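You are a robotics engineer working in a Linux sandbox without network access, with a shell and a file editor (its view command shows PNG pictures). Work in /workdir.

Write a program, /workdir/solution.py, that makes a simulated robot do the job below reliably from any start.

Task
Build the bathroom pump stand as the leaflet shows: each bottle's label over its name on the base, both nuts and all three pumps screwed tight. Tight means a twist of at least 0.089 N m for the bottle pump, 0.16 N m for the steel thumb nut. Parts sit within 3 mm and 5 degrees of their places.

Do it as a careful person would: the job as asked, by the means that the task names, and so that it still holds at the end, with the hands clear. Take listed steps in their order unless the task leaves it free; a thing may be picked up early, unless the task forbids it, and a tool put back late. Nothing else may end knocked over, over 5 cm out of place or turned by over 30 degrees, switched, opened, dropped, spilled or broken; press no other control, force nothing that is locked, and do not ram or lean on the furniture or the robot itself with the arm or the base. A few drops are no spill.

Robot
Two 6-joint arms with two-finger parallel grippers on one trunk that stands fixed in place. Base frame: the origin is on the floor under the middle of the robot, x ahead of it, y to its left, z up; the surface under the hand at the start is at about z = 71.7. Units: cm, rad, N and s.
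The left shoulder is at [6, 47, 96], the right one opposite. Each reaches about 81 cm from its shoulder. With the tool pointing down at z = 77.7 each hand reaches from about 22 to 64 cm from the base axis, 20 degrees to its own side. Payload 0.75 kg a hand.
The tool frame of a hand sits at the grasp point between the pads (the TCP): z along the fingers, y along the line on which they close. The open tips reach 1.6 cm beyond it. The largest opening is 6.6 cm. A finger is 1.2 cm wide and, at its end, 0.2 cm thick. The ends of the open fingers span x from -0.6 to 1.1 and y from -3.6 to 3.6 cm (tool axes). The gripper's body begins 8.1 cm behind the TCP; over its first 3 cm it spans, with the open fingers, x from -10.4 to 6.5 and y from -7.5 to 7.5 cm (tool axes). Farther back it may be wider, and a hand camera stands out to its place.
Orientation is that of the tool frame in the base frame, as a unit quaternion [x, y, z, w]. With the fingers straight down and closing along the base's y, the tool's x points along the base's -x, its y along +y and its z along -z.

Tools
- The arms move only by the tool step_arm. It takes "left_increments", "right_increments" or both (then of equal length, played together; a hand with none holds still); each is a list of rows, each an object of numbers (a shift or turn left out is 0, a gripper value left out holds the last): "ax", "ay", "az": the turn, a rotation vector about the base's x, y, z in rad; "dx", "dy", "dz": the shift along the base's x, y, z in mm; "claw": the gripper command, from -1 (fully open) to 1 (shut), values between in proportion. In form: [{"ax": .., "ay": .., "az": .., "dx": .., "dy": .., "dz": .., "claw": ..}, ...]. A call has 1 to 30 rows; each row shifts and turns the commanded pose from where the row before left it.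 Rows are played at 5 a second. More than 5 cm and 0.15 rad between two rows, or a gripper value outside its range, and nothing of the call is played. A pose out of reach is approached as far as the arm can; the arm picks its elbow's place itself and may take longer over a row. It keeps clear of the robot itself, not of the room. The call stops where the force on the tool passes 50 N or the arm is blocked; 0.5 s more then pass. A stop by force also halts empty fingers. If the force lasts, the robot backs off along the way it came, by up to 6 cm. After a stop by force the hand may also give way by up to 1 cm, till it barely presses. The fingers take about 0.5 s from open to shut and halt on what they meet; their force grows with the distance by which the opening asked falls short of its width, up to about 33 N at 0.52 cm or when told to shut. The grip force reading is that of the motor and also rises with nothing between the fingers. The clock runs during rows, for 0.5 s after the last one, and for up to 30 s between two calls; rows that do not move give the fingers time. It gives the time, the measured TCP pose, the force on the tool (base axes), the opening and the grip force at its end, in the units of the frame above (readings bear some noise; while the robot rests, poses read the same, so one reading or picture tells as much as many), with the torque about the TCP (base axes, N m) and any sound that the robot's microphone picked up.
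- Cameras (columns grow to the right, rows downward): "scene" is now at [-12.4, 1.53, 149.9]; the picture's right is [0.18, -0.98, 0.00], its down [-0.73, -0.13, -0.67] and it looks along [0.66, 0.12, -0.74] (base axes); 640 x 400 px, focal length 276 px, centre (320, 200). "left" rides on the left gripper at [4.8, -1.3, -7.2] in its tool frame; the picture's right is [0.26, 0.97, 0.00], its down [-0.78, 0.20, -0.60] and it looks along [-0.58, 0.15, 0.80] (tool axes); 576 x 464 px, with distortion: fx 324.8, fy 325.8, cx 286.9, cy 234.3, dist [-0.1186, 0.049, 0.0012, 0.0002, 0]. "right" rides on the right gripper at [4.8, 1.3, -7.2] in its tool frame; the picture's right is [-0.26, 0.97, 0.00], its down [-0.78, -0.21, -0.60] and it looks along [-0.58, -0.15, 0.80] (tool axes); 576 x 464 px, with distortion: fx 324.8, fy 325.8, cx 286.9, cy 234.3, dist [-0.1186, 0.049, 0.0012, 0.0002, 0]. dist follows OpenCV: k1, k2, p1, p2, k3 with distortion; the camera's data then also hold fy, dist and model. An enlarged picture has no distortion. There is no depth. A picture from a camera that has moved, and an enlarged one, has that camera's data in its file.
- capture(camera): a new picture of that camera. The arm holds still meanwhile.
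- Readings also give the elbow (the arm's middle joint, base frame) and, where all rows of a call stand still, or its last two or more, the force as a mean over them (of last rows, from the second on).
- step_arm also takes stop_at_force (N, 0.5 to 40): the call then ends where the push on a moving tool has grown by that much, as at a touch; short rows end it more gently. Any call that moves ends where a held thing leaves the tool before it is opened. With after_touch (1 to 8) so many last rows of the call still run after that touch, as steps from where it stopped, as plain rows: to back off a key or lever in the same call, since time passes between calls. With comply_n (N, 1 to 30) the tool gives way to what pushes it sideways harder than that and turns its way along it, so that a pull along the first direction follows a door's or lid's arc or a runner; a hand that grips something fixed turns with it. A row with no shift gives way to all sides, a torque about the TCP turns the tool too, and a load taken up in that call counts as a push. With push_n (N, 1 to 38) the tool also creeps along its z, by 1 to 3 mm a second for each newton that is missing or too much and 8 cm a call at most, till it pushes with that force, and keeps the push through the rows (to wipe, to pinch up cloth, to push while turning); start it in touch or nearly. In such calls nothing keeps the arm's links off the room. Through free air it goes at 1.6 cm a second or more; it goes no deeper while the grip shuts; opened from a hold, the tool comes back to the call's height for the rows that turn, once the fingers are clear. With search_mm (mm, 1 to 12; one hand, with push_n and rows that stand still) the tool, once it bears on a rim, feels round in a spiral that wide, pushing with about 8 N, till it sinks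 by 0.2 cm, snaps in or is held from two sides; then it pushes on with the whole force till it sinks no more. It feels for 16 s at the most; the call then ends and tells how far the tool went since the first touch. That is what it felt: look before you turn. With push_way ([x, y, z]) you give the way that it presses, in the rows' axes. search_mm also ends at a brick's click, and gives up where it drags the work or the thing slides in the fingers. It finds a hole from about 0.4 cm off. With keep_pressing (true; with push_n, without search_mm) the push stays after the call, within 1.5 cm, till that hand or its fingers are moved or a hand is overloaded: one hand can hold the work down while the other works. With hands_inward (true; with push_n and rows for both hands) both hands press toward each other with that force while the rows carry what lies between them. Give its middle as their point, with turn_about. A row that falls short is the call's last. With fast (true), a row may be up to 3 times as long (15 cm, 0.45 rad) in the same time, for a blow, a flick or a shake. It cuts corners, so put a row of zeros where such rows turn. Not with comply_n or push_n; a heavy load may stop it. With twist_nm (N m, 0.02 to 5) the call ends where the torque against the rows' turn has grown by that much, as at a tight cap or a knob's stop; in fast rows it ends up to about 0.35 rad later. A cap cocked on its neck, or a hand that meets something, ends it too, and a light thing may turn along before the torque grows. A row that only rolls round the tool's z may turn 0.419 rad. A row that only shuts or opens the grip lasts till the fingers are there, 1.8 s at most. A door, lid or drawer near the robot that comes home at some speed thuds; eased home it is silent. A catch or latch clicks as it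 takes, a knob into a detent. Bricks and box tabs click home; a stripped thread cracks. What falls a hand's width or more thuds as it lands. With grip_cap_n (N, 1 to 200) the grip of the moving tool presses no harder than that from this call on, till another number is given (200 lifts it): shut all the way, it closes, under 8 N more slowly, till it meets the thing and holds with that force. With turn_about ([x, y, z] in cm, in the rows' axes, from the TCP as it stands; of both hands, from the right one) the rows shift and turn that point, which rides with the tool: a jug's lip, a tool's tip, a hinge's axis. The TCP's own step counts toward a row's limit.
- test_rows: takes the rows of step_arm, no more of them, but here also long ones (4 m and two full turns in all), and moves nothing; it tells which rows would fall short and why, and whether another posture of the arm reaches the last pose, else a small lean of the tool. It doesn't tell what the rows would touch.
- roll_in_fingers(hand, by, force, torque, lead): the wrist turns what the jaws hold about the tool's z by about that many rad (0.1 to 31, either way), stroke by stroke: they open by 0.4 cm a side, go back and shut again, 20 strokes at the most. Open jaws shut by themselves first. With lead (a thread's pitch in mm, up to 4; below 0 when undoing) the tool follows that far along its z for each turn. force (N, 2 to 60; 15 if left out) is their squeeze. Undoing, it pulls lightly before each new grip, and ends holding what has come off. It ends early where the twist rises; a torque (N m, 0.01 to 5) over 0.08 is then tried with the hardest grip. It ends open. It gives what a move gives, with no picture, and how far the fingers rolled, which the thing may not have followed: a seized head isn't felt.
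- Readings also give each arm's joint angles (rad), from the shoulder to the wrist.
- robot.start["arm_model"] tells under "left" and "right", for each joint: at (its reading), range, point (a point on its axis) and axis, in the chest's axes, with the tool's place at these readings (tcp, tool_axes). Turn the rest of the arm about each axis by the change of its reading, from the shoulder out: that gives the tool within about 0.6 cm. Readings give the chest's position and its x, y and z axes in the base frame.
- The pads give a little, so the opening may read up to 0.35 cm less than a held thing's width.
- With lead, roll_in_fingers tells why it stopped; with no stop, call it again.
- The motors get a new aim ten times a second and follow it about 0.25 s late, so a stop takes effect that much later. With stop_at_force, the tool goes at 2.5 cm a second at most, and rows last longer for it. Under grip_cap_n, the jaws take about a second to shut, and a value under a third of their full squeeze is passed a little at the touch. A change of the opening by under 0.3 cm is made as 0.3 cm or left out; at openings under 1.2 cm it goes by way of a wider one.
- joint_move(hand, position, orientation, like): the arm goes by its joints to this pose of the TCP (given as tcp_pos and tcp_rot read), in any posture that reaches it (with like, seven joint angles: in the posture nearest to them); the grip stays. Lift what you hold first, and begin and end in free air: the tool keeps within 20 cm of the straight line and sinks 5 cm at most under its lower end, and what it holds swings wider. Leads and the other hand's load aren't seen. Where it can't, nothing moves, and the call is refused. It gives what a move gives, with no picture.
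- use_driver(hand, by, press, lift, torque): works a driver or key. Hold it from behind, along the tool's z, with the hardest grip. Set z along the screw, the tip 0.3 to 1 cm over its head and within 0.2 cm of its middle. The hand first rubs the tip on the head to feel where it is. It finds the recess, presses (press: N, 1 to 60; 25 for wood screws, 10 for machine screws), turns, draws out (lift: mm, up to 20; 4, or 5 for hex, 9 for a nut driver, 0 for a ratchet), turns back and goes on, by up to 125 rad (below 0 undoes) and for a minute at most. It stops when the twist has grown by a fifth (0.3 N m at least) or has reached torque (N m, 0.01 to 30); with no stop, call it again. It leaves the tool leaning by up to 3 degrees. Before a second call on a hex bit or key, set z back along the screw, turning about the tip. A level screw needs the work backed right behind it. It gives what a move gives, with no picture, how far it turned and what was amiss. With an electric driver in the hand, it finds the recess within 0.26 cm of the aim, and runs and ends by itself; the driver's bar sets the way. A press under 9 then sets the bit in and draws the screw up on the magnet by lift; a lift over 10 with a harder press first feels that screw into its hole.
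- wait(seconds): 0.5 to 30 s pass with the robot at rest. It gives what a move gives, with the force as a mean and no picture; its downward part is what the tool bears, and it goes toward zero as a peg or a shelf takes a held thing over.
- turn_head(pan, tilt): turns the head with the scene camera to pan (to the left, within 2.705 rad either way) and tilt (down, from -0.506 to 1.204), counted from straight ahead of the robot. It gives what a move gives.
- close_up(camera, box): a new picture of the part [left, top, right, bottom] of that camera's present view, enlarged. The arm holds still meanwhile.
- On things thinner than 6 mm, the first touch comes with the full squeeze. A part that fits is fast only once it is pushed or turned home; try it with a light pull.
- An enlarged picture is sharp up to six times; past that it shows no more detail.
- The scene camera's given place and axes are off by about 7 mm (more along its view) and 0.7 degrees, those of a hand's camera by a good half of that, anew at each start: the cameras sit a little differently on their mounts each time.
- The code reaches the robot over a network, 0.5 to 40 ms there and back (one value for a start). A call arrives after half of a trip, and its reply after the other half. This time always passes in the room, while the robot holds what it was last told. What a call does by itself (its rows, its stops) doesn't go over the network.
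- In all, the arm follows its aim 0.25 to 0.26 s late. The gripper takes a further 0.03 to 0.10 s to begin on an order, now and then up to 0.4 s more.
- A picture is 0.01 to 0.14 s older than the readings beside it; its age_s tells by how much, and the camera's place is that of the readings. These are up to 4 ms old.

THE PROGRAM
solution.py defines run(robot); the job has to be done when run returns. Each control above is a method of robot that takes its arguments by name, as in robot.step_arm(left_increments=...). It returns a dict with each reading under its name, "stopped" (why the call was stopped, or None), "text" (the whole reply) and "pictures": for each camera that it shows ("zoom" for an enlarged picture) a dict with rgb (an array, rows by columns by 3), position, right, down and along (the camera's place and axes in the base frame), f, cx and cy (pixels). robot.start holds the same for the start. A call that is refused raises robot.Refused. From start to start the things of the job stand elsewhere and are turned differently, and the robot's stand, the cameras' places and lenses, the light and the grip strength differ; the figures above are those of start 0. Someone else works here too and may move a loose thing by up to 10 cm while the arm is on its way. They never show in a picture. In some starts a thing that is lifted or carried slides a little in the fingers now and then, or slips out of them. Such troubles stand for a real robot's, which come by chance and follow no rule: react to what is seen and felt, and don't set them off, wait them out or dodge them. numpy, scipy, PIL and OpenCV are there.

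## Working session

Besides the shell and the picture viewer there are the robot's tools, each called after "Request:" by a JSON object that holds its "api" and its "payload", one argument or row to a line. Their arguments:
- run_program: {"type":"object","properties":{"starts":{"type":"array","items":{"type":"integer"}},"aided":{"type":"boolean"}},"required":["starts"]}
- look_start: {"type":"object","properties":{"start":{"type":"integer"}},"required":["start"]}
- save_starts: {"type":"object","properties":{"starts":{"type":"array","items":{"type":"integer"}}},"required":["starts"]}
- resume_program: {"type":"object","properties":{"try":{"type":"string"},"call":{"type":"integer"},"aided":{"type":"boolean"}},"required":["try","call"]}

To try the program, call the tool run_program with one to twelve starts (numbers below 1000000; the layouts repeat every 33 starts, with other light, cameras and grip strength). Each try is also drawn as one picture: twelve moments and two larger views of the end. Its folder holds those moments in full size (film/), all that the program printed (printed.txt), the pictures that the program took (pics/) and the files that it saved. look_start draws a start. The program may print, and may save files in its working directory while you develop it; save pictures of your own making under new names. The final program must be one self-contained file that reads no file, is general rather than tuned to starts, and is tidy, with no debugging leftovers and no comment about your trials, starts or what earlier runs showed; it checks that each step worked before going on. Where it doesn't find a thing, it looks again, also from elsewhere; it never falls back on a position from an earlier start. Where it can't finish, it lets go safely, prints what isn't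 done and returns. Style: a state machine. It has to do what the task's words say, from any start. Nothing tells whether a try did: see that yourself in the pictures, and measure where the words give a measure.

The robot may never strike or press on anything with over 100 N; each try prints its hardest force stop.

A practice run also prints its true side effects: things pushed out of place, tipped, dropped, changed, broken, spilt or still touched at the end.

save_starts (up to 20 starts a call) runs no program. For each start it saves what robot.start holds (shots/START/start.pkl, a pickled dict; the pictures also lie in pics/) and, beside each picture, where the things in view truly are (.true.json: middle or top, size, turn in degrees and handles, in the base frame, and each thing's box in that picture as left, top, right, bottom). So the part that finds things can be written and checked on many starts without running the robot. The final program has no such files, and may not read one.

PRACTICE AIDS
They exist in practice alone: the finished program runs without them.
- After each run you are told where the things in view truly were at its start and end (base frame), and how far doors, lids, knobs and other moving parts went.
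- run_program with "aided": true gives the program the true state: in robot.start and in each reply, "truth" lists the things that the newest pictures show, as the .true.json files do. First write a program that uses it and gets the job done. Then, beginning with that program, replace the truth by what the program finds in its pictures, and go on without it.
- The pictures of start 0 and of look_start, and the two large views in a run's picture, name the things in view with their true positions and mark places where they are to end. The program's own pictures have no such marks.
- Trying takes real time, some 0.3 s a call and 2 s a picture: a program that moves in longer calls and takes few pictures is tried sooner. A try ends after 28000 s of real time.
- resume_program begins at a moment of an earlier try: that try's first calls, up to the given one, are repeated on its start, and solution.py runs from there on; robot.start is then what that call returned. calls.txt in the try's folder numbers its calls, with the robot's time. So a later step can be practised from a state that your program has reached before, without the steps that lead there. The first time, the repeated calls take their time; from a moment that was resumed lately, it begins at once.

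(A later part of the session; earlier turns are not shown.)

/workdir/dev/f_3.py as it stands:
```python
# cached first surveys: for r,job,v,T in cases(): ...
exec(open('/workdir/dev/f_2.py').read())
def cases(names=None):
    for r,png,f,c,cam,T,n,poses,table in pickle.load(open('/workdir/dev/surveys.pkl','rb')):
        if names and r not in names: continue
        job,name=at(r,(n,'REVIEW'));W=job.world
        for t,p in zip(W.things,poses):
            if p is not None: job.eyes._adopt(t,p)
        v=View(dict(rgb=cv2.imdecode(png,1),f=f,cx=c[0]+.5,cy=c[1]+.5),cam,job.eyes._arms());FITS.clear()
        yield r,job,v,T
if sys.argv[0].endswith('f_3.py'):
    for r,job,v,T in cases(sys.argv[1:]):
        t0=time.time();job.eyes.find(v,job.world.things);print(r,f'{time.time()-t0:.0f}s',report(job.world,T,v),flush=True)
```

```bash
cd /workdir && sed -n 1,330p src/i_job.py
```

```text
# ---------------------------------------------------------------------------------------------
# The job, as a state machine
# ---------------------------------------------------------------------------------------------

State = enum.Enum("State", "START CALIBRATE REVIEW CHOOSE EXPLORE EXAMINE SHOVE GRASP CARRY SEAT SET_DOWN "
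                           "RELEASE GRIP LIFT TURN RECOVER PUT_BACK INSPECT GIVE_UP FINISH END")

# A narrow place on a part's way into the stand: the z of the part's end that has to enter it, and
# the heights over the slot at which the part is aimed, to which it is led, and below which it is in.
Gate = collections.namedtuple("Gate", "end above into within")
GATES = {"bottle": [Gate(0, 2.3, 0.5, 1.05), Gate(0, 1.0, -0.3, 0.45)],
         "plate": [Gate(0, 2.75, 1.5, 2.0), Gate(0, 2.0, 0.8, 1.3), Gate(0, 1.0, -0.3, 0.45)],
         "nut": [Gate(0, 1.2, -0.1, 0.5)],
         "pump": [Gate(TUBE_END, 10.9, 9.3, 9.85), Gate(TUBE_END, 9.2, 7.6, 8.2), Gate(-2.2, 3.3, 1.7, 2.3),
                  Gate(0, 1.2, -0.3, 0.45)]}
LEEWAYS = {"bottle": np.array([0.02, 0.02, 0.2, 0.03, 0.03, 0.012]),
           "plate": np.array([0.02, 0.02, 0.2, 0.02, 0.02, 0.004]),
           "nut": np.array([0.02, 0.02, 0.15, 0.03, 0.03, 0.04]),
           "pump": np.array([0.03, 0.03, 0.2, 0.015, 0.015, 0.02]),
           "holder": np.array([0.1, 0.1, 0.15, 0.012, 0.012, 0.03])}

# A thread: the z of its seat, its pitch, the turn that it takes at least, the twist that counts as
# tight and the one that is aimed at, and how far the hand bears down so that the stand doesn't turn
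# along; the height, width, force and directions of the grip.
Thread = collections.namedtuple("Thread", "seat pitch run tight aim bearing height width force closings")
THREADS = {"nut": Thread(NUT_SEAT, 0.1, 34.0, 0.16, 0.26, 0.9, 2.05, 2 * NUT_RADIUS, 200, np.arange(24) * PI / 12),
           "pump": Thread(PUMP_SEAT, 0.4, 10.5, 0.089, 0.18, 0.5, 2.35, 2 * COLLAR_RADIUS, 21, (-PI / 2, PI / 2))}
POST_GRIP = THREADS["nut"]._replace(height=-0.7, width=1.18)
# A pump is tight after two full turns and this much more.
SPOUT_LEAD = 0.03


def anywhere(_):
    return True


def first(results):
    return next(filter(None, results), None)


class Job:
    """Each state is a method that does one step, checks it, and gives the next state."""

    def __init__(self, robot):
        self.rig = Rig(robot)
        self.world = World(self.rig.arms[0].shoulder[2])
        self.planner = Planner(self.rig.arms, self.world)
        self.driver = Driver(self.rig, self.planner)
        self.eyes = Eyes(self.rig, self.world, self.driver)
        self.thing = self.pick = self.place = self.aside = self.stand_at_grip = None
        self.span, self.offset = (0, 0), EYE
        self.tries = collections.Counter()
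        self.calibrated = self.given_up = False

    def run(self, state=State.START):
        while state is not State.END:
            self.tries[state] += 1
            try:
                state = getattr(self, state.name.lower())()
            except (Mishap, self.rig.robot.Refused) as trouble:
                print(f"{state.name.lower()}: {trouble}")
                state = State.RECOVER

    def start(self):
        """Takes the arms out of the scene camera's sight."""
        for arm in self.rig.arms:
            self.driver.park(arm)
        self.eyes.turn_head(0.95 if self.tries[State.START] % 2 else 1.05)
        return State.CALIBRATE if self.tries[State.START] < 5 else State.GIVE_UP

    def calibrate(self):
        world = self.world
        self.eyes.first_survey()
        for _ in range(4):
            if world.base.pose is None:
                self.eyes.explore(world.base)
        self.calibrated = world.base.pose is not None and self.eyes.calibrate()
        return State.REVIEW if self.calibrated else State.START

    def review(self):
        self.eyes.review()
        return State.CHOOSE

    def choose(self):
        """Picks what to do next, keeping to the leaflet's order."""
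        world = self.world
        step = next(([t for t in step if not t.done] for step in world.steps if not all(t.done for t in step)), [])
        if self.given_up or not step:
            step = [world.holder] if world.holder_away else []
        if not step:
            return State.FINISH if self.given_up else State.INSPECT
        lost = [t for t in [world.base] + step + [world.holder] + world.parts if t.pose is None]
        curious = lost and self.tries[State.EXPLORE] < (20 if world.holder in lost else 8)
        if world.base in lost or curious and lost[0] not in world.nuts + world.pumps:
            return self._seek(lost[0])
        if self.tries[State.CHOOSE] > 250:
            return State.GIVE_UP
        self.thing = next((t for t in step if t.slot is not None), None)
        if self.thing:
            return State.GRIP
        strangers = [t for t in world.loose + [world.holder] if t.solid and not t.examined]
        if strangers and not self.given_up:
            hands = [arm.tool[:3, 3] for arm in self.rig.arms]
            self.thing = min(strangers, key=lambda t: norm(hands - t.pose[:3, 3], axis=1).min())
            return State.EXAMINE
        if curious:
            return self._seek(lost[self.tries[State.EXPLORE] % len(lost)])
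        if not world.mounted and world.deck_gap < 1.3 and self.tries[State.SHOVE] < 2:
            return State.SHOVE
        if step[0] in world.bottles:
            state = self._sort_bottles(step) or self._make_room()
            if state:
                return state
        known = sorted((t for t in step if t.solid), key=lambda t: norm(t.pose[:3, 3] - world.base.pose[:3, 3]))
        for bold in (False, True):
            state = first(self._fetch(thing, bold=bold) for thing in known) or self._clear_for(known, bold)
            if state:
                return state
        if len(known) < len(step):
            return self._seek(lost[0])
        self.tries[State.CHOOSE, known[0]] += 1
        if self.tries[State.CHOOSE, known[0]] > 2:
            return State.GIVE_UP
        for arm in self.rig.arms:
            self.driver.park(arm)
        self.eyes.refute(known[0])
        return State.REVIEW

    def _seek(self, thing):
        self.thing = thing
        return State.EXPLORE if self.tries[State.EXPLORE] < 45 else State.GIVE_UP

    def _sort_bottles(self, bottles):
        """Tells the loose bottles apart by their colours, once all are found."""
        for bottle in bottles:
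            if bottle.pose is None:
                return self._seek(bottle)
        for bottle, found in zip(bottles, sorted((dict(vars(b)) for b in bottles), key=lambda b: b["warmth"])):
            vars(bottle).update(found, name=bottle.name)
        return None

    def _make_room(self):
        """Takes away the small parts that the growing stand would put out of reach."""
        world = self.world
        for thing in world.nuts + world.pumps:
            if thing.solid and thing.solid.gap(world.base.solid, 14) < 14 and not self._stays_in_reach(thing, thing.pose):
                state = self._fetch(thing, functools.partial(self._stays_in_reach, thing)) or self._clear_for([thing])
                if state:
                    return state
        return None

    def _stays_in_reach(self, thing, where):
        others = [t for t in self.world.loose + [self.world.holder] if t is not thing]
        with self.world.supposing([(thing, where)], others, finished=thing in self.world.nuts + self.world.pumps):
            return self.planner.can_take(thing)

    def _fetch(self, thing, aside=None, bold=False):
        """Plans to bring a thing to its slot, or to a place that aside accepts; gives the state to go on with."""
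        if thing.moves > 7:
            return None
        if not thing.front_known:
            aside = aside or (lambda where: where[2, 2] > 0.9)
        route = self.planner.route(thing, aside=aside, bold=bold)
        if route:
            self.thing, self.aside, (self.pick, self.place) = thing, aside, route
        return route and State.GRASP

    def _clear_for(self, things, bold=False, depth=2):
        """Plans to move something that keeps the hands from one of these things."""
        def frees(thing, blocker, others, where):
            with self.world.supposing([(blocker, where)], others):
                free = self.planner.can_take(thing)
            return free and self._stays_in_reach(blocker, where)

        stuck = []
        for thing in things:
            blockers = self.planner.blockers(thing)
            for blocker in blockers:
                others = [t for t in blockers if t is not blocker]
                state = self._fetch(blocker, functools.partial(frees, thing, blocker, others), bold)
                if state:
                    return state
            stuck += [t for t in blockers if t not in stuck + things]
        return self._clear_for(stuck, bold, depth - 1) if stuck and depth else None

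    def explore(self):
        """Seeks a lost thing: by turns with the arms out of the scene camera's sight, and with a hand."""
        if self.tries[State.EXPLORE] % 9 == 0:
            self.eyes.refuted.clear()
            return State.RECOVER
        self.eyes.explore(self.thing)
        return State.CHOOSE

    def examine(self):
        thing, world = self.thing, self.world
        self.eyes.examine(thing)
        if thing.pose is None:
            raise Mishap(f"the {thing.kind.name} isn't where it was thought")
        slot = world.slot_at(thing, thing.pose) if thing in world.parts else None
        if slot is not None:
            world.mount(thing, slot)
        return State.CHOOSE

    def shove(self):
        """Draws the empty base lengthwise, by its farther post, away from the robot's deck."""
        world, post = self.world, Thing("nut")
        side = np.copysign(1, world.base.pose[0, 0])
        world.mount(post, shift(side * POST_X, 0, NUT_SEAT))
        found = self.planner.stroke(post, POST_GRIP, [0], 0)
        if not found:
            return State.CHOOSE
        (arm, grasp, _, _, opening, way, *_), along = found[0], side * world.base.pose[:3, 0]
        pull = along * min((2.3 - world.deck_gap) / max(along[0], 0.1), 6)
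        self.driver.get_clear(arm)
        arm.set_opening(opening)
        self.driver.travel(arm, arm.solve(pose(way[-1]) @ post.pose @ grasp.tool))
        self.eyes.see_stand(arm, post.pose)
        self.driver.reach(arm, world.base.pose @ post.slot @ grasp.tool, way)
        for other in [t for t in world.loose + [world.holder] if t.solid and t.solid.gap(world.base.solid, 7) < 7]:
            other.examined = False
        arm.set_opening(0, grip_cap_n=200)
        start = arm.tool
        arm.follow(arm.line(start, pose(pull) @ start, 0.3), free=False)
        world.move(world.base, pose(arm.tool[:3, 3] - start[:3, 3]) @ world.base.pose)
        arm.relax()
        arm.set_opening(opening)
        self.driver.park(arm)
        world.base.lose()
        return State.REVIEW

    def grasp(self):
        thing, (arm, grasp, _, _, opening, empty_way, loaded_way, _) = self.thing, self.pick
        self.driver.get_clear(arm)
        arm.set_opening(opening)
        self.driver.travel(arm, arm.solve(pose(empty_way[-1]) @ thing.pose @ grasp.tool))
        if not self.eyes.adjust(thing, [self.eyes.hand(arm, thing.solid.points)], (0.25, 0.25, 0.06, 0.015, 0.015, 0.03)):
            self.tries[State.GRASP, thing] += 1
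            if self.tries[State.GRASP, thing] % 3:
                thing.doubt()
                raise Mishap(f"the {thing.name} isn't where it was")
        if thing is self.world.holder and self.world.holder_home is None:
            self.world.holder_home = thing.pose
        thing.moves += 1
        for other in [t for t in self.world.loose if t.solid.gap(thing.solid, 1.5) < 1.5]:
            other.examined = False
        self.driver.reach(arm, thing.pose @ grasp.tool, empty_way)
        self._take_hold()
        self.driver.pass_through(arm, arm.tool, loaded_way)
        return State.CARRY

    def _take_hold(self):
        thing, arm, grasp = self.thing, self.pick.arm, self.pick.grasp
        held = grasp._replace(tool=inv(thing.pose) @ arm.tool)
        arm.set_opening(0, grip_cap_n=200)
        if not -0.45 < arm.opening - grasp.width < 0.25 or arm.opening < 0.08:
            arm.set_opening(self.pick.opening)
            raise Mishap(f"the fingers didn't close on the {thing.name}")
        arm.load = Load(thing, held, self.world.body(thing), thing.pose)

    def _replan(self, arm):
        """Looks at the load, and plans its place anew if it sits otherwise than planned; tells if it did."""
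        self.eyes.see_load(arm)
        if self.place and norm(difference(arm.load.grasp.tool, self.place.grasp.tool) * (1, 1, 1, 5, 5, 5)) < 0.6:
            return False
        route = (self.planner.route(self.thing, arm, self.aside, bold=True)
                 or self.planner.route(self.thing, arm, anywhere, bold=True))
        if not route:
            raise Mishap(f"there is no place for the {self.thing.name}")
        self.place = route[1]
        return True

    def carry(self):
        arm = self.pick.arm
        self._replan(arm)
        where, way = self.place.where, self.place.loaded_way
        for grasp in (arm.load.grasp, self.place.grasp):
            q = arm.solve(pose(way[-1]) @ where @ grasp.tool)
            if q is not None:
                break
        self.driver.travel(arm, q)
        if self._replan(arm):
            return State.CARRY
        return State.SET_DOWN if self.place.slot is None or self.thing is self.world.holder else State.SEAT

    def set_down(self):
        arm, where, leeway = self.place.arm, self.place.where, LEEWAYS["holder"]
        held = inv(arm.load.grasp.tool)
        self.driver.pass_through(arm, where @ inv(held), self.place.loaded_way[:1])
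        arm.steer(held, shift(z=0.5) @ where, leeway, 0.4, 3)
        if arm.press(held, shift(z=-0.1) @ where, leeway)[2, 3] > where[2, 3] + 0.6:
            raise Mishap(f"the {self.thing.name} doesn't reach the table")
        return State.RELEASE

    def seat(self):
        """Leads the part through one narrow place after another; where it hangs, lifts it and aims anew."""
        arm, gates, misses, aimed = self.place.arm, GATES[self.thing.kind.name], 0, False
        self.offset = EYE
        self.eyes.see_stand(arm, self.place.where)
        self.driver.pass_through(arm, self._slot() @ arm.load.grasp.tool, self.place.loaded_way[:1])
        while self._height() > gates[-1].within:
            gate = next(gate for gate in gates if self._height() > gate.within)
            if not aimed:
                self._aim(gate)
            aimed = self._lower(gate.end, gate.into) < gate.within or (misses % 3 == 2 and self._feel_in() < gate.within)
            if not aimed:
                misses += 1
                self._lower(gate.end, gate.above + 0.6)
                arm.take_stock()
                if misses > (3 if self._is_in_bottle(arm) else 11):
                    raise Mishap(f"the {self.thing.name} doesn't go in")
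                self.offset = pose(put(turn_z(2.4 * misses), (0.12 * (misses > 2), 0, 0)))
        if self._height() > 0.2 and self.thing not in self.world.pumps:
            self._lower(0, gates[-1].into)
        return State.RELEASE

    def _slot(self):
        return self.world.base.pose @ self.offset @ self.place.slot

    def _height(self):
        """How high the part in the hand is over its slot."""
        arm = self.place.arm
        return (arm.tool @ inv(arm.load.grasp.tool))[2, 3] - self._slot()[2, 3]

    def _aim(self, gate):
        arm, aim = self.place.arm, shift(z=gate.end + gate.above)
        self.eyes.see_load(arm)
        self.eyes.see_stand(arm, self._slot() @ aim)
        arm.steer(inv(arm.load.grasp.tool) @ shift(z=gate.end), self._slot() @ aim, LEEWAYS[self.thing.kind.name], 0.08, 5)
```

```bash
cd /workdir && sed -n 330,560p src/i_job.py
```

```text
        arm.steer(inv(arm.load.grasp.tool) @ shift(z=gate.end), self._slot() @ aim, LEEWAYS[self.thing.kind.name], 0.08, 5)

    def _lower(self, end, height):
        arm, leeway = self.place.arm, LEEWAYS[self.thing.kind.name]
        arm.press(inv(arm.load.grasp.tool) @ shift(z=end), self._slot() @ shift(z=end + height), leeway)
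        return self._height()

    def _feel_in(self):
        """Lets the hand feel round for the opening under a light push."""
        arm = self.place.arm
        self.rig.call("step_arm", **{arm.side + "_increments": [{"dx": 0.0}] * 2}, push_n=5, search_mm=3,
                      push_way=[0, 0, -1])
        arm.forget_command(-UP)
        return self._height()

    def release(self):
        """Lets go, draws back, and sees whether the thing stays where it was put."""
        thing, world, arm = self.thing, self.world, self.place.arm
        mounts = self.place.slot is not None and thing is not world.holder
        world.move(thing, world.base.pose @ self.place.slot if mounts else self.place.where)
        if mounts and thing in world.pumps:
            thing.set_pose(pose(thing.pose[:3, 3], levelled(arm.tool @ inv(arm.load.grasp.tool))[:3, :3]))
        for other in [thing] + (world.riders() if thing is world.holder else []):
            other.doubt()
        arm.load, thing.twisted = None, 0.0
        arm.relax()
        arm.set_opening(self.place.opening)
        self.driver.pass_through(arm, arm.tool, self.place.empty_way)
        if not (mounts and self._still_mounted(arm)):
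            return State.EXAMINE
        return State.REVIEW if thing.done else State.GRIP

    def _still_mounted(self, arm):
        """Looks at the part on the stand and notes how it sits; tells whether it is in its place."""
        seen = self.eyes.see_mounted(arm, self.thing)
        slot = None if seen is None else self.world.slot_at(self.thing, seen)
        if slot is None:
            self.thing.doubt()
            return False
        self.world.mount(self.thing, slot)
        self.thing.set_pose(pose(seen[:3, 3], self.thing.pose[:3, :3]))
        return True

    def _turns_to_front(self):
        """The turns that would aim the spout of a pump that has to be set on anew; else nothing."""
        thing = self.thing
        turn = wrap(heading(thing.slot[:3, 0]) - SPOUT_LEAD)
        free = self.tries[State.LIFT, thing] < 5 and not (thing.twisted or thing.caught)
        amiss = free and abs(turn) > 0.04 + 0.006 * self.tries[thing]
        return [turn, turn - 2 * PI * np.sign(turn)] if thing in self.world.pumps and (amiss or is_perched(thing.slot)) else []

    def grip(self):
        """Brings the open fingers down round a nut or a pump's collar."""
        thing, turns = self.thing, self._turns_to_front()
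        found = self.planner.stroke(thing, THREADS[thing.kind.name], turns or [2 * PI], 1.6 if turns else 0)
        self.tries[thing] += 1
        if not found or self.tries[thing] > 40:
            thing.caught = True
            return State.GRIP if turns and self.tries[thing] < 40 else State.GIVE_UP
        self.place, self.span = found
        arm, grasp, way = self.place.arm, self.place.grasp, self.place.empty_way
        self.driver.get_clear(arm)
        if abs(arm.opening - self.place.opening) > 0.3:
            arm.set_opening(self.place.opening)
        self.driver.travel(arm, arm.solve(pose(way[-1]) @ thing.pose @ grasp.tool))
        if not self._still_mounted(arm):
            raise Mishap(f"the {thing.name} isn't on its thread")
        if norm(difference(self.place.slot, thing.slot)[3:]) > 0.2 or bool(turns) != bool(self._turns_to_front()):
            return State.GRIP
        if not turns and (arm.idle_torque is None or not thing.twisted):
            arm.feel_idling()
        self.place = self.place._replace(where=pose(thing.pose[:3, 3], self.place.where[:3, :3]))
        self.stand_at_grip = self.eyes.stand_seen
        self.driver.reach(arm, self.place.where @ grasp.tool, way)
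        return State.LIFT if turns else State.TURN

    def lift(self):
        """Lifts a pump's collar off its neck and turns it so that the spout will end at the front."""
        thing, world, arm, turns = self.thing, self.world, self.place.arm, np.array(self._turns_to_front())
        angles, seen = np.clip(turns, *self.span), inv(world.base.pose) @ thing.pose
        angle = angles[(np.abs(turns - angles) + 0.1 * np.abs(turns)).argmin()]
        neck = np.array([min(world.pockets, key=lambda pocket: abs(pocket - thing.slot[0, 3])), 0.0])
        neck += -0.1 * unit(thing.slot[:2, 2]) if is_perched(thing.slot) else 0.6 * (seen[:2, 3] - neck)
        slot = shift(*neck, PUMP_SEAT + PUMP_TRAVEL) @ turn_z(heading(thing.slot[:3, 0]))
        self.tries[State.LIFT, thing] += 1
        self.pick = self.place = self.place._replace(slot=slot)
        self._take_hold()
        thing.doubt()
        self.offset, thing.caught = EYE, True
        held, eased = inv(arm.load.grasp.tool), 0.0
        while self._lower(0, 1.7) < 0.9 and eased < 0.3:
            arm.twist(held, -0.12)
            eased += 0.12
            self.place = self.place._replace(slot=slot @ turn_z(eased))
        self.eyes.see_stand(arm, self._slot())
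        if self._height() < 0.9 or not eased and norm(difference(self.eyes.stand_seen, self.stand_at_grip)) > 0.4:
            self._lower(0, 0)
            return State.RELEASE
        thing.caught = False
        arm.take_stock()
        arm.twist(held, angle + eased)
        self.place = self.place._replace(slot=slot @ turn_z(-angle), where=self._slot() @ turn_z(-angle))
        return State.SEAT

    def turn(self):
        """One stroke: grips, turns clockwise as far as the wrist goes or till it is tight, and lets go."""
        thing, thread, arm = self.thing, THREADS[self.thing.kind.name], self.place.arm
        held, leeway, forth = inv(self.place.grasp.tool), LEEWAYS["nut"], self.span[1]
        arm.set_opening(0, grip_cap_n=200 if thing.twisted > 1.6 * thread.run else thread.force)
        if abs(arm.opening - thread.width) > 0.35:
            thing.doubt()
            raise Mishap(f"the fingers didn't close on the {thing.name}")
        depth = (0.2 if thing.twisted < thread.run / 2 else 0.05) + thread.pitch * forth / (2 * PI)
        arm.press(held, shift(z=-depth) @ arm.tool @ held, leeway)
        angle, stopped = self._screw(held, forth)
        sunk = min(thing.slot[2, 3] - thread.seat, thread.pitch * angle / (2 * PI))
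        self.world.mount(thing, shift(z=-sunk) @ thing.slot @ turn_z(-angle))
        arm.relax()
        arm.set_opening(self.place.opening)
        goes_on = thing in self.world.nuts and not stopped and thing.twisted < 1.4 * thread.run
        if goes_on and self.eyes.stand_stays(self.stand_at_grip):
            arm.twist(held, -angle)
            arm.take_stock()
            self.place = self.place._replace(where=shift(z=-sunk) @ self.place.where)
            arm.steer(held @ shift(z=1), self.place.where @ shift(z=1), leeway, 0.1, 3)
            return State.TURN
        self.driver.withdraw(arm)
        if not self._still_mounted(arm):
            raise Mishap(f"the {thing.name} has left its thread")
        thing.tight = thing.tight and thing.slot[2, 3] - thread.seat < (0.45 if thing.twisted > thread.run else 0.3)
        if thing.twisted > 3 * thread.run and not thing.tight:
            return State.GIVE_UP
        return State.REVIEW if thing.tight else State.GRIP

    def _screw(self, held, room):
        """Turns in ever smaller steps as the seat comes near; gives the turn, and whether the part has stopped."""
        thing, thread, arm = self.thing, THREADS[self.thing.kind.name], self.place.arm
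        twists, angle, bearing = [0.0] * 6, 0.0, False
        while room - angle > 0.05:
            if thing.twisted > thread.run + 1 and not bearing:
                arm.bear_down(thread.bearing)
                bearing = True
            step = min(room - angle, 0.07 if twists[-1] > 0.08 else np.clip(thread.run - thing.twisted, 0.2, 1.2))
            twists.append(arm.twist(held, step) - arm.idle_torque)
            angle, thing.twisted = angle + step, thing.twisted + step
            reached = min(twists[-2:]) > thread.aim or twists[-1] > thread.aim + 0.06
            if reached or min(twists[-6:]) > 0.1 or arm.opening < thread.width - 0.35:
                self.tries[State.TURN, thing] += 1
                margin = 0.05 / self.tries[State.TURN, thing]
                thing.tight = reached or np.mean(sorted(twists)[-3:]) > thread.tight + margin
                return angle, True
        return angle, False

    def recover(self):
        """After a mishap: tries again with what is held, or puts it down; takes empty hands out of the way."""
        for arm in self.rig.arms:
            if arm.holds and self._is_in_bottle(arm):
                return State.RELEASE
            if arm.holds:
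                self.tries[self.thing, self.thing.moves] += 1
                tries = self.tries[self.thing, self.thing.moves]
                if tries < 3:
                    self.driver.get_clear(arm)
                    self.world.move(self.thing, arm.tool @ inv(arm.load.grasp.tool))
                    self.eyes.review()
                    self.place, self.aside = None, self.aside or (anywhere if tries > 1 else None)
                    if self.world.base.solid and (tries == 1 or self.thing is not self.world.plate):
                        return State.CARRY
                if tries < 6:
                    return State.PUT_BACK
            if arm.load:
                arm.load = None
                self.thing.lose()
            if arm.opening < FULL_OPENING - 0.3 and self.rig.reply[arm.side + "_grip_force"] > 5:
                arm.set_opening(arm.opening + 1.2)
        if self.tries[State.RECOVER] > 60:
            return State.FINISH
        for arm in self.rig.arms:
            self.driver.park(arm)
        return State.REVIEW if self.calibrated else State.START

    def _is_in_bottle(self, arm):
        aimed = self.thing in self.world.pumps and self.place and self.place.slot is not None and self.world.base.solid
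        return aimed and self.world.on_stand(arm.tool @ inv(arm.load.grasp.tool)) and self._height() < 2.3

    def put_back(self):
        """Takes the hand back to where it gripped, and as far down as its load allows."""
        arm, way = self.pick.arm, self.pick.loaded_way
        where = self.pick.where @ self.pick.grasp.tool @ inv(arm.load.grasp.tool)
        sag = arm.load.body.at(self.pick.where).low[2] - arm.load.body.at(where).low[2]
        self.place = self.pick._replace(where=shift(z=max(sag, 0)) @ where, slot=None)
        tool = self.place.where @ arm.load.grasp.tool
        self.driver.travel(arm, arm.solve(pose(way[-1]) @ tool))
        self.driver.pass_through(arm, tool, [way[0], 0.1 * UP])
        return State.RELEASE

    def inspect(self):
        """With the hands clear, sees whether every part is still in its place."""
        for arm in self.rig.arms:
            self.driver.park(arm)
        self.eyes.review()
        for thing in self.eyes.misplaced() if self.world.base.solid else []:
            self.tries[State.INSPECT, thing] += 1
            if self.tries[State.INSPECT, thing] < 2:
                thing.doubt()
        finished = all(t.done for t in self.world.parts) and not self.world.holder_away
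        return State.FINISH if finished else State.CHOOSE

    def give_up(self):
        if self.given_up or not self.calibrated:
            return State.FINISH
        self.given_up = True
        return State.CHOOSE

    def finish(self):
        for arm in self.rig.arms:
            with contextlib.suppress(Mishap, self.rig.robot.Refused):
                self.driver.park(arm)
        undone = [f"the {t.name} isn't {'in place' if t.slot is None else 'tight'}" for t in self.world.parts if not t.done]
        if self.world.holder_away:
            undone.append("the holder isn't back in its place")
        print("Not done: " + "; ".join(undone) if undone else "The pump stand is built.")
        return State.END


def run(robot):
    Job(robot).run()
```

```bash
cd /workdir && cat src/e_arm.py
```

```text
# ---------------------------------------------------------------------------------------------
# The arms
# ---------------------------------------------------------------------------------------------

UPPER_ARM, FOREARM, HAND_LENGTH = np.array([5.955, 0.0, 30.0]), 30.0, 19.976
JOINT_LOW = np.array([-1.6, -1.3, 0.4, -2.8, 0.22, -2.95])
JOINT_HIGH = np.array([1.9, 1.19, 2.8, 2.8, 2.12, 2.95])
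# How far each joint gives way to the weight on it, and how far friction keeps it behind its command.
SAG = np.array([0.0, 0.0093, 0.014, 0.04, 0.03, 0.0])
FRICTION = np.array([0.0045, 0.0025, 0.002, 0.001, 0.0, 0.005])
FRICTION_BY_WEIGHT = np.array([0.0, 0.0057, 0.006, 0.012, 0.0, 0.0])
FLEX = rad([0.0, 0.08, 0.33, 1.0, 0.6, 0.0])
# An arm's errors: its joints' offsets, its camera's place, its mounting, and how much it flexes.
ERROR_SPREAD = np.r_[0.02, 0.012, 0.012, 0.05, 0.05, 0.05, 0.3, 0.3, 0.6, 0.005, 0.005, 0.005,
                     0.4, 0.4, 0.3, 0.005, 0.005, 0.3]
FULL_OPENING = 6.6


def weight_on_joints(q):
    """How strongly the arm's own weight turns each joint."""
    pitch = q[1] + q[2]
    s, c = np.sin(pitch), np.cos(pitch)
    elbow = s + 0.2 * (s * np.cos(q[4]) + c * np.cos(q[3]) * np.sin(q[4]))
    return np.array([0, 1.35 * np.sin(q[1] + 0.196) + elbow, elbow, -0.2 * s * np.sin(q[3]) * np.sin(q[4]),
                     0.2 * (c * np.sin(q[4]) + s * np.cos(q[3]) * np.cos(q[4])), 0])


class Kinematics:
    """One arm's geometry, and the errors between its readings and where it truly is."""

    def __init__(self, side, start):
        self.side, self.sign = side, -1 if side == "left" else 1
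        self.shoulder = np.round(start["chest position"], 1) + (6, -47 * self.sign, 0)
        self.mount = inv(self.tool_reading(start)) @ camera_pose(start["pictures"][side])
        self.set_errors(np.zeros(len(ERROR_SPREAD)))

    def set_errors(self, errors):
        self.errors = errors
        self.root = pose(self.shoulder) @ from_vector(np.r_[errors[12:17], 0])
        self.camera_mount = self.mount @ from_vector(errors[6:12])

    def tool_reading(self, reply):
        axes = Rotation.from_quat(reply[self.side + "_tcp_rot"]).as_matrix()
        return pose(reply[self.side + "_tcp_pos"], axes)

    def frames(self, q, root=None):
        """The poses of shoulder, elbow, wrist and tool."""
        upper = (self.root if root is None else root) @ turn_z(self.sign * q[0]) @ turn_y(q[1])
        elbow = upper @ pose(UPPER_ARM) @ turn_y(q[2])
        wrist = elbow @ shift(z=FOREARM) @ turn_z(self.sign * q[3]) @ turn_y(q[4])
        return upper, elbow, wrist, wrist @ turn_z(self.sign * q[5]) @ shift(z=HAND_LENGTH)

    def forward(self, q):
        return self.frames(q)[3]

    def nominal(self, reading):
        """The tool's pose as the robot itself reckons it."""
        return self.frames(reading, pose(self.shoulder))[3]

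    def jacobian(self, q):
        """The tool's nudge for a turn of each joint."""
        upper, elbow, wrist, tool = self.frames(q)
        axes = np.array([self.sign * UP, upper[:3, 1], elbow[:3, 1], self.sign * elbow[:3, 2], wrist[:3, 1],
                         self.sign * wrist[:3, 2]])
        places = np.array([m[:3, 3] for m in (upper, upper, elbow, wrist, wrist, wrist)])
        return np.c_[np.cross(axes, tool[:3, 3] - places), axes].T

    def joint_reading(self, reply):
        """The joint angles that agree best with all readings of a reply."""
        q = np.delete(reply[self.side + "_joint angles"], 2)
        trust = np.array([0.05, 0.05, 0.05, 0.6, 0.6, 0.6])
        slope = trust[:, None] * self.jacobian(q)
        gap = trust * difference(self.tool_reading(reply), self.nominal(q))
        return q + np.linalg.solve(slope.T @ slope + np.eye(6), slope.T @ gap)

    def inverse(self, tool):
        """The joint angles for one tool pose or many, elbow up and wrist bent forward; NaN if too far."""
        tool = inv(self.root) @ tool
        x, y, z = np.moveaxis(tool[..., :3, 3] - HAND_LENGTH * tool[..., :3, 2], -1, 0)
        length, bend = norm(UPPER_ARM), np.arctan2(UPPER_ARM[0], UPPER_ARM[2])
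        cosine = (x * x + y * y + z * z - length ** 2 - FOREARM ** 2) / (2 * length * FOREARM)
        elbow, waist = np.arccos(np.where(np.abs(cosine) < 1, cosine, np.nan)), np.arctan2(y, x)
        lean = np.arctan2(np.hypot(x, y), z) - np.arctan2(FOREARM * np.sin(elbow), length + FOREARM * cosine)
        cw, sw, cp, sp = (f(angle)[..., None] for angle in (waist, lean + elbow) for f in (np.cos, np.sin))
        outward, w1 = cw * tool[..., 0, :3] + sw * tool[..., 1, :3], cw * tool[..., 1, :3] - sw * tool[..., 0, :3]
        w0, w2 = cp * outward - sp * tool[..., 2, :3], sp * outward + cp * tool[..., 2, :3]
        return np.stack([self.sign * waist, lean - bend, elbow + bend, self.sign * np.arctan2(w1[..., 2], w0[..., 2]),
                         np.arccos(np.clip(w2[..., 2], -1, 1)), self.sign * np.arctan2(w2[..., 1], -w2[..., 0])], -1)

    def offsets(self, reading):
        return self.errors[:6] + FLEX * (1 + self.errors[17]) * weight_on_joints(reading)

    def true_joints(self, reading):
        return reading + self.offsets(reading)

    def reading_for(self, q):
        return q - self.offsets(q - self.errors[:6])

    def camera(self, q):
        return self.forward(q) @ self.camera_mount

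    def slack(self, q):
        """How far each joint is from the end of its range, and the hand's back from the forearm."""
        reading = q - self.errors[:6]
        bend, roll = q[..., 4:5], q[..., 5:]
        folded = 10.4 * np.sin(bend) * -np.cos(roll) - 8.9 * np.cos(bend)
        return np.concatenate([np.minimum(reading - JOINT_LOW, JOINT_HIGH - reading), (12.4 - folded) / 6], -1)

    def strain(self, q, play=0.03):
        """The cost of postures: infinite where a joint has less play left than this."""
        slack = np.nan_to_num(self.slack(q), nan=-1.0)
        cost = (np.clip(1 - slack / 0.25, 0, 1) ** 2).sum(-1) + np.abs(q) @ (0, 0, 0, 0.2, 0, 0.05)
        return np.where((slack > play).all(-1), cost, np.inf)

    def solve(self, tool):
        """The true joint angles for a tool pose within the joints' ranges, or None."""
        q = self.inverse(tool)
        return q if (self.slack(q) > 0).all() else None


class Mishap(Exception):
    """A step didn't go as planned."""


class Arm(Kinematics):
    """Moves one arm along joint paths, making up for its sag and friction."""

    def __init__(self, rig, side):
        super().__init__(side, rig.reply)
        self.rig, self.load, self.idle_torque = rig, None, None
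        self.forget_command()

    @property
    def reading(self):
        return self.joint_reading(self.rig.reply)

    @property
    def q(self):
        return self.true_joints(self.reading)

    @property
    def tool(self):
        return self.forward(self.q)

    @property
    def opening(self):
        return self.rig.reply[self.side + "_gripper_width"]

    @property
    def holds(self):
        return self.load is not None and self.opening > max(0.06, 0.6 * self.load.grasp.width - 0.15)

    @staticmethod
    def command_for(goal, step):
        """The command that brings the joints to rest at this reading, at the end of this step."""
        weight = weight_on_joints(goal)
        lead = np.sign(step) * (np.abs(step) > 2e-4) * (FRICTION + FRICTION_BY_WEIGHT * np.abs(weight))
        return goal - SAG * weight + lead

    def forget_command(self, push=(0, 0, 0)):
        """Takes the command from the readings, after the robot has set it by itself while pushing this way."""
        self.goal = self.reading
        self.aim = self.command_for(self.goal, np.linalg.lstsq(self.jacobian(self.goal), np.r_[push, 0, 0, 0])[0])

    def take_stock(self):
        """With nothing touching the hand, learns from where the joints rest where the command stands."""
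        lag, self.goal = self.goal - self.reading, self.reading
        distance = norm(self.jacobian(self.goal)[:3] @ lag)
        self.aim = self.aim - lag / max(1.0, distance / 1.6)
        if distance > 2.4:
            raise Mishap("the hand is held back")

    def rows(self, path, fast=False):
        rows, (longest, widest) = [], (14.0, 0.43) if fast else (4.7, 0.14)
        for q in path:
            goal = self.reading_for(q)
            aim = self.command_for(goal, goal - self.goal)
            change = difference(self.nominal(aim), self.nominal(self.aim))
            count = int(max(norm(change[:3]) / longest, norm(change[3:]) / widest)) + 1
            tools = [self.nominal(a) for a in np.linspace(self.aim, aim, count + 1)]
            for before, after in zip(tools, tools[1:]):
                numbers = difference(after, before) * (10, 10, 10, 1, 1, 1)
                rows.append(dict(zip(("dx", "dy", "dz", "ax", "ay", "az"), numbers.tolist())))
            self.goal, self.aim = goal, aim
        return rows

    def play(self, rows, **options):
        for first in range(0, len(rows), 30):
            reply = self.rig.call("step_arm", **{self.side + "_increments": rows[first:first + 30]}, **options)
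            if reply["stopped"] or "out of reach" in reply["text"]:
                self.forget_command()
                if reply["stopped"] or len(rows) > 1:
                    raise Mishap(reply["stopped"] or "out of reach")

    def follow(self, path, free=True, fast=False, rest=1, **options):
        """Runs through a list of true joint angles; free tells that nothing touches the hand."""
        if fast:
            options["fast"] = True
        self.play(self.rows(path, fast) + [{"dx": 0.0}] * rest, **options)
        if free:
            self.take_stock()

    def sweep(self, a, b, length=4.0, angle=0.13):
        """Joint angles from a (left out) to b, so close that the tool moves little between them."""
        tools = [self.forward(q) for q in np.linspace(a, b, 5)]
        changes = np.array([difference(m, n) for m, n in zip(tools, tools[1:])])
        count = int(4 * max(norm(changes[:, :3], axis=1).max() / length, norm(changes[:, 3:], axis=1).max() / angle))
        return list(np.linspace(a, b, count + 2)[1:])

    def glide(self, postures):
        """Moves swiftly through these postures, easing off at each."""
        path = []
        for a, b in zip(postures, postures[1:]):
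            count = len(self.sweep(a, b, 6.0 if self.load else 8.0, 0.28 if self.load else 0.38)) + 2
            pace = np.minimum(np.minimum(np.arange(count), np.arange(count)[::-1]) + 1, 3)
            path += list(a + np.outer(np.cumsum(pace) / pace.sum(), b - a))
        self.follow(path, fast=True)

    def passable(self, path):
        """Tells for each posture of a path whether it follows smoothly, and strains no joint's range anew."""
        smooth = np.abs(np.diff(path, axis=0, prepend=path[:1])).max(1) < 0.5
        return smooth & (self.slack(path) > np.minimum(self.slack(path[0]), 0) - 0.025).all(1)

    def line(self, a, b, length=1.0):
        """Joint angles that take the tool straight from pose a (left out) to b."""
        change = difference(b, a)
        count = int(max(norm(change[:3]) / length, norm(change[3:]) / 0.1)) + 1
        path = self.inverse(np.array([nudged(a, change * k / count) for k in range(count + 1)]))
        if not self.passable(path).all():
            raise Mishap("the arm has no straight way to its aim")
        return list(path[1:])

    def fine_step(self, q, held, target, leeway):
        """Joint angles near q that bring the frame held in the hand to its target.

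        The waist and the elbow stick and slip, so they are left out where the leeway (a nudge)
        allows it.
        """
        for joints in ([3, 4], [3, 4, 5], [1, 3, 4], [1, 3, 4, 5], [0, 1, 3, 4, 5], list(range(6))):
            result = q.copy()
            for _ in range(3):
                tool = self.forward(result)
                slope = self.jacobian(result)
                slope[:3] += np.cross(slope[3:].T, tool[:3, :3] @ held[:3, 3]).T
                miss = difference(target, tool @ held)
                result[joints] += np.linalg.lstsq(slope[:, joints] / leeway[:, None], miss / leeway)[0]
            if (np.abs(difference(target, self.forward(result) @ held)) < leeway).all():
                break
        if np.abs(result - q).max() > 0.5:
            raise Mishap("the arm has no way to its aim")
        return result

    def steer(self, held, target, leeway, tolerance, tries):
        """In free air, corrects the arm till the held frame is sideways within the tolerance; gives its miss."""
        miss, stalled = difference(target, self.tool @ held), 0.0
        for _ in range(tries):
            if norm(miss[:2]) < tolerance and (np.abs(miss[2:]) < leeway[2:]).all():
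                break
            step = self.fine_step(self.q, held, target, leeway) - self.q
            step[4] *= 0.5 if abs(step[4]) < 0.006 else 1
            self.follow(self.sweep(self.q, self.q + step, 1.2))
            miss = difference(target, self.tool @ held)
            stalled += miss[:3]
            if norm(stalled) > 2.4:
                raise Mishap("the hand is held back")
        return miss

    def press(self, held, target, leeway, length=0.4):
        """Leads the held frame toward a target that it may not get to; gives where it got."""
        start = self.true_joints(self.goal)
        self.follow(self.sweep(start, self.fine_step(start, held, target, leeway), length), free=False)
        return self.tool @ held

    def bear_down(self, depth):
        """Presses straight down, by leading each joint as far as it would give way to such a force."""
        start = self.true_joints(self.goal)
        rise = self.jacobian(start)[2]
        self.follow(self.sweep(start, start - depth * SAG * rise / (SAG @ rise ** 2), 0.4), free=False)

    def relax(self):
        """Stops pressing, so that the hand won't jump when it lets go."""
        self.goal = self.reading
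        self.follow([self.q], free=False, rest=0)

    def set_opening(self, width, **options):
        self.play([{"claw": float(np.clip(1 - 2 * width / FULL_OPENING, -1, 1))}], **options)

    def twist(self, held, angle):
        """Turns the held frame clockwise about its z axis; gives the torque that then acts against it."""
        q = self.true_joints(self.goal)
        start = self.forward(q) @ held
        targets = np.array([start @ turn_z(-step) for step in np.linspace(0, angle, int(abs(angle) / 0.41) + 2)[1:]])
        path = self.inverse(targets @ inv(held))
        if not (self.slack(path) > -0.07).all():
            raise Mishap("the hand can't turn that far")
        if abs(held[2, 2]) > 0.998:
            leeway = np.array([0.01, 0.01, 0.1, 0.06, 0.06, 0.01])
            path = [self.fine_step(np.r_[q[:3], exact[3:]], held, target, leeway) for exact, target in zip(path, targets)]
        self.follow(path, free=False, fast=True, rest=0)
        return -np.dot(self.rig.reply[self.side + "_wrist_torque"], self.tool_reading(self.rig.reply)[:3, 2])

    def feel_idling(self):
        """In free air, learns the torque that the wrist reads from its own friction."""
        way = max((1, -1), key=lambda w: self.slack(self.q + (0, 0, 0, 0, 0, 0.4 * w * self.sign))[5:].min())
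        self.idle_torque = np.mean([abs(self.twist(turn_x(PI), way * angle)) for angle in [0.1] * 4 + [-0.1] * 4])

    def parts(self, q, opening):
        """The solids of fingers, palm and forearm."""
        _, elbow, _, tool = self.frames(q)
        return [fingers_solid(round(opening, 1)).at(tool), PALM.at(tool), FOREARM_SOLID.at(elbow)]


class Rig:
    """The robot, its last readings and its two arms."""

    def __init__(self, robot):
        self.robot, self.reply = robot, robot.start
        self.arms = [Arm(self, "left"), Arm(self, "right")]

    def call(self, name, **arguments):
        reply = getattr(self.robot, name)(**arguments)
        if "left_tcp_pos" in reply:
            self.reply = reply
        return reply


class Calibration:
    """Finds the errors of both arms, and the base's pose, from hand-camera sights of the base."""

    BASE_SPREAD = np.array([1.5, 1.5, 1.5, 0.03])
    SIGHT_FLOOR = np.diag(np.square([0.03, 0.03, 0.03, 0.0015, 0.0015, 0.0015]))

    def __init__(self, arms, base):
        self.arms, self.first_base, self.base = list(arms), base, base
        self.sights, self.state = [], np.zeros(4 + 2 * len(ERROR_SPREAD))

    def sight(self, arm, reading, view, fit):
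        """A fit as the base's pose in the camera, with the matrix that weighs its error."""
        axes = np.kron(np.eye(2), fit.pose[:3, :3])
        covariance = 4 * np.linalg.inv(axes.T @ fit.information @ axes + 0.1 * np.eye(6)) + self.SIGHT_FLOOR
        weight = np.linalg.cholesky(np.linalg.inv(covariance)).T
        return arm, reading, inv(view.camera) @ fit.pose, weight

    def _adopt(self, state):
        x, y, z, yaw = state[:4] * self.BASE_SPREAD
        self.state, self.base = state, nudged(self.first_base, np.array([x, y, z, 0, 0, yaw]))
        for arm, errors in zip(self.arms, state[4:].reshape(2, -1)):
            arm.set_errors(errors * ERROR_SPREAD)

    def misfits(self):
        return np.array([weight @ to_vector(inv(arm.camera(arm.true_joints(reading)) @ seen) @ self.base)
                         for arm, reading, seen, weight in self.sights])

    def update(self):
        def residuals(state):
            self._adopt(state)
            misfits = self.misfits()
            return np.r_[(misfits / (1 + (misfits ** 2).sum(1, keepdims=True) / 16) ** 0.4).ravel(), state]

        self._adopt(least_squares(residuals, self.state, method="lm", xtol=1e-4, ftol=1e-4).x)
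```

```bash
cd /workdir && cat dev/dry.py; cat dev/f_4.py; ls runs/048_start91
```

```text
# kinematic dry run of the planner: python3 dev/dry.py real 0 1 2 | mix 100 101 ...
exec(open('/workdir/dev/rp.py').read());_ECHO[0]=False;_G['_dump']=lambda j:0
WS=pickle.load(open('/workdir/dev/worlds.pkl','rb'))
def real(k):
    job=_JOB[0]=_load(WS[k],None);W=job.world
    for t in W.things:
        if t.pose is not None: t.examined=True;t.front_known=t.kind.name!='bottle' or t.front_known
    job.eyes._adopt(W.plate,levelled(W.plate.pose))
    return job
def mix(seed):
    R=np.random.default_rng(seed);keys=[k for k in WS if k!=25]
    while 1:
        job=real(R.choice(keys));W=job.world
        def other():
            o=real(R.choice(keys)).world;_JOB[0]=job;return o
        def jit(things,src,sd,deg,o):
            c=np.mean([t.pose[:3,3] for t in src],0);M=shift(*R.normal(0,sd,2),W.table-o.table)@pose(c)@turn_z(rad(R.normal(0,deg)))@pose(-c)
            P=[M@t.pose for t in src]
            for t,p in zip(things,P): t.set_pose(p)
        o=other();jit([W.base],[o.base],2.5,12,o)
        if R.random()<.5: o=other()
        jit([W.plate,W.leaflet],[o.plate,o.leaflet],2,5,o);W.rest=REST.solid.at(W.plate.pose@shift(z=-REST_HEIGHT))
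        o=other();g=lambda w:[w.holder]+w.nuts+w.pumps;jit(g(W),g(o),2,7,o)
        o=other();jit(W.bottles,o.bottles,2,10,o)
        for b in W.bottles:
            b.front_known=True
            if b.pose[2,2]>.9: jit([b],[b],1,120,W)
        G=[[W.base.solid],[W.plate.solid,W.rest,W.leaflet.solid],[t.solid for t in g(W)],[W.deck]]+[[b.solid] for b in W.bottles]
        if all(a.gap(b,.3)>.25 for A,B in itertools.combinations(G,2) for a in A for b in B) and all(t.solid.low[0]>19 for t in W.things): break
    P=W.grid+UP*(W.table+.1);eye=np.array([-12.5,0,149.5])
    W.bare=(P[:,0]>22)&(np.abs(P[:,1]-2)<58)&~np.any([s.hides(P,eye)|(s.distance(P)<.8) for s in W.solids()],0)
    return job
def dry(job,verbose=False):
    W,P=job.world,job.planner;notes=[];_OUT.clear()
    job._sort_bottles=lambda b:None
    for t in W.things:
        if t.pose is None: W.things.remove(t);[L.remove(t) for L in W.steps+[W.parts] if t in L];notes.append('missing')
    for _ in range(60):
        s=job.choose().name;t=job.thing
        if s=='GRASP':
            t.moves+=1
            if t is W.holder and W.holder_home is None: W.holder_home=t.pose
            W.bare|=t.solid.distance(W.grid+UP*(W.table+.3))<2.5
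            if job.place.slot is not None and t is not W.holder: W.mount(t,job.place.slot)
            else: W.move(t,job.place.where);t.front_known=True
            if t is W.plate and abs(job.pick.grasp.tool[0,3])>7.5: notes.append('plate-end')
        elif s=='GRIP':
            th=THREADS[t.kind.name];turns=job._turns_to_front()
            if turns and not P.stroke(t,th,turns,1.6): notes.append('nolift')
            r=P.stroke(t,th,[2*PI],0)
            if not r: return 'NOSTROKE '+_nm(t),notes
            if r[1][1]<1.5: notes.append(f'short{r[1][1]:.1f}')
            if r[0].grasp.tool[2,2]>-.99: notes.append(f'lean{np.degrees(np.arccos(-r[0].grasp.tool[2,2])):.0f}')
            W.mount(t,shift(t.slot[0,3],0,th.seat));t.tight=True
        elif s=='SHOVE':
            job.tries[State.SHOVE]+=1;side=np.copysign(1,W.base.pose[0,0]);along=side*W.base.pose[:3,0];W.move(W.base,pose(along*min((2.3-W.deck_gap)/max(along[0],.1),6))@W.base.pose);notes.append('shove')
        elif s=='INSPECT': return 'ok',notes
        else:
            step=next(([t for t in st if not t.done] for st in W.steps if not all(t.done for t in st)),[W.holder])
            return 'STUCK '+' '.join(f'{_nm(t)}{_ps(t.pose)} m{t.moves} {why(job,t)}' for t in step),notes
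    return 'LOOP',notes
def prep(kind,k):
    job=(real if kind=='real' else mix)(k);job.driver.park=lambda a:None;job.eyes.refute=lambda t:None;return job
if sys.argv[0].endswith('dry.py'):
    for k in map(int,sys.argv[2:]):
        job=prep(sys.argv[1],k);t0=time.process_time()
        try: r,notes=dry(job)
        except Exception: r,notes='CRASH '+_tb.format_exc()[-400:],[]
        print(k,r,*notes,'B'+_ps(job.world.base.pose)[:40] if r!='ok' else '','moves',''.join(str(t.moves) for t in job.world.parts+[job.world.holder]),f'{time.process_time()-t0:.0f}s',flush=True)
# candidate statistics on cached scene and hand views -> /tmp/cand_N.pkl
exec(open('/workdir/dev/f_3.py').read())
HV={d[0]:d for d in pickle.load(open('/workdir/dev/hands.pkl','rb'))}
def handviews(r,kinds=('EXPLORE','EXAMINE')):
    for n,state,f,p,cam,fr,tool,op in HV[r][2]:
        if state in kinds: yield n,View(dict(p,rgb=cv2.imread(f)[...,::-1].copy()),cam,[fingers_solid(round(op,1)).at(tool)])
def zone_of(v,W,h=20):
    d=v.camera[:3,:3]@np.r_[(v.size/2-v.centre)/v.f,1];m=v.eye+d*(W.table+1-v.eye[2])/d[2];return (m[:2]-h,m[:2]+h)
def pumpfeat(v,M,others):
    across=unit(np.cross(M[:3,2],v.eye-M[:3,3]))
    def dk(L):
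        P=np.array([put(M,(0,0,z))+a*across for z,a in L]);x=v.look_up(P+1.0*unit(v.eye-P),others,v.dark);return np.mean(x) if len(x) else np.nan,len(x)/len(P)
    return dk([(z,a) for z in (.35,.8,1.25) for a in (-1.15,-.6,0,.6,1.15)])+dk([(z,a) for z in (3.65,4.0) for a in (-.65,0,.65)])+dk([(z,0) for z in (-1.5,-2,-4,-6,-8)])
def nutfeat(v,M,others):
    top=v.look_up(put(M,np.vstack([disc_corners(0,0,NUT_TOP,r,12) for r in (.6,.9)])),others);hole=v.look_up(put(M,disc_corners(0,0,NUT_TOP,.1,4)),others)
    if len(top)<4: return (np.nan,)*5
    L=np.log(top.sum(1)+30);m=np.median(L);out=v.look_up(put(M,disc_corners(0,0,NUT_TOP,1.5,12)),others)
    return np.mean(abs(L-m)<.12),(np.log(hole.sum(1)+30).mean()-m if len(hole) else np.nan),m-np.log(3*np.percentile(v.smooth[::4,::4].mean(2),50)+30),np.median(np.ptp(top,axis=1)/(top.max(1)+10)),np.mean(abs(np.log(out.sum(1)+30)-m)>.12) if len(out) else np.nan
if sys.argv[0].endswith('f_4.py'):
  R=[];SK=pump_shape(sketch=True);SK.table[SK.table[:,10]>0,10]=0
  for r,job,v0,T in cases(sys.argv[2:]):
    W=job.world;others=W.solids()
    for n,v in [(0,v0)]+list(handviews(r))[::1]:
        zone=ZONE if n==0 else zone_of(v,W,14);ch=Chart(v,zone,W.table,others)
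        for k,sh,ft in (('nut',NUT,nutfeat),('pump',SK,pumpfeat)):
            K=KINDS[k]
            for rank,(sc,g) in enumerate(candidates(sh,K.rests[0],[ch],10 if n==0 else 3)):
                f=Fit(sh,g,[v],K.spread(g),.5,others)
                if f.quality>.25: f=refitted(f,sh,[v],K.spread(g),others)
                shown=f.count/max(1,len(sh.outline(f.pose,v.camera)[0]))
                if f.quality>.4 and shown>.3:
                    d=min(norm(put(f.pose,_TN[k][1]) -x) for x in T[k]);cl=any(sh.solid.at(f.pose).clashes(o) for o in others)
                    R.append((r,n,k,rank,sc,f.quality,shown,d,cl,ft(v,f.pose,others),f.pose))
                FITS.clear()
  pickle.dump(R,open(f'/tmp/cand_{sys.argv[1]}.pkl','wb'))
calls.txt
film
film.png
log.pkl
pics
printed.txt
snaps.pkl
solution.py
trace.txt
```

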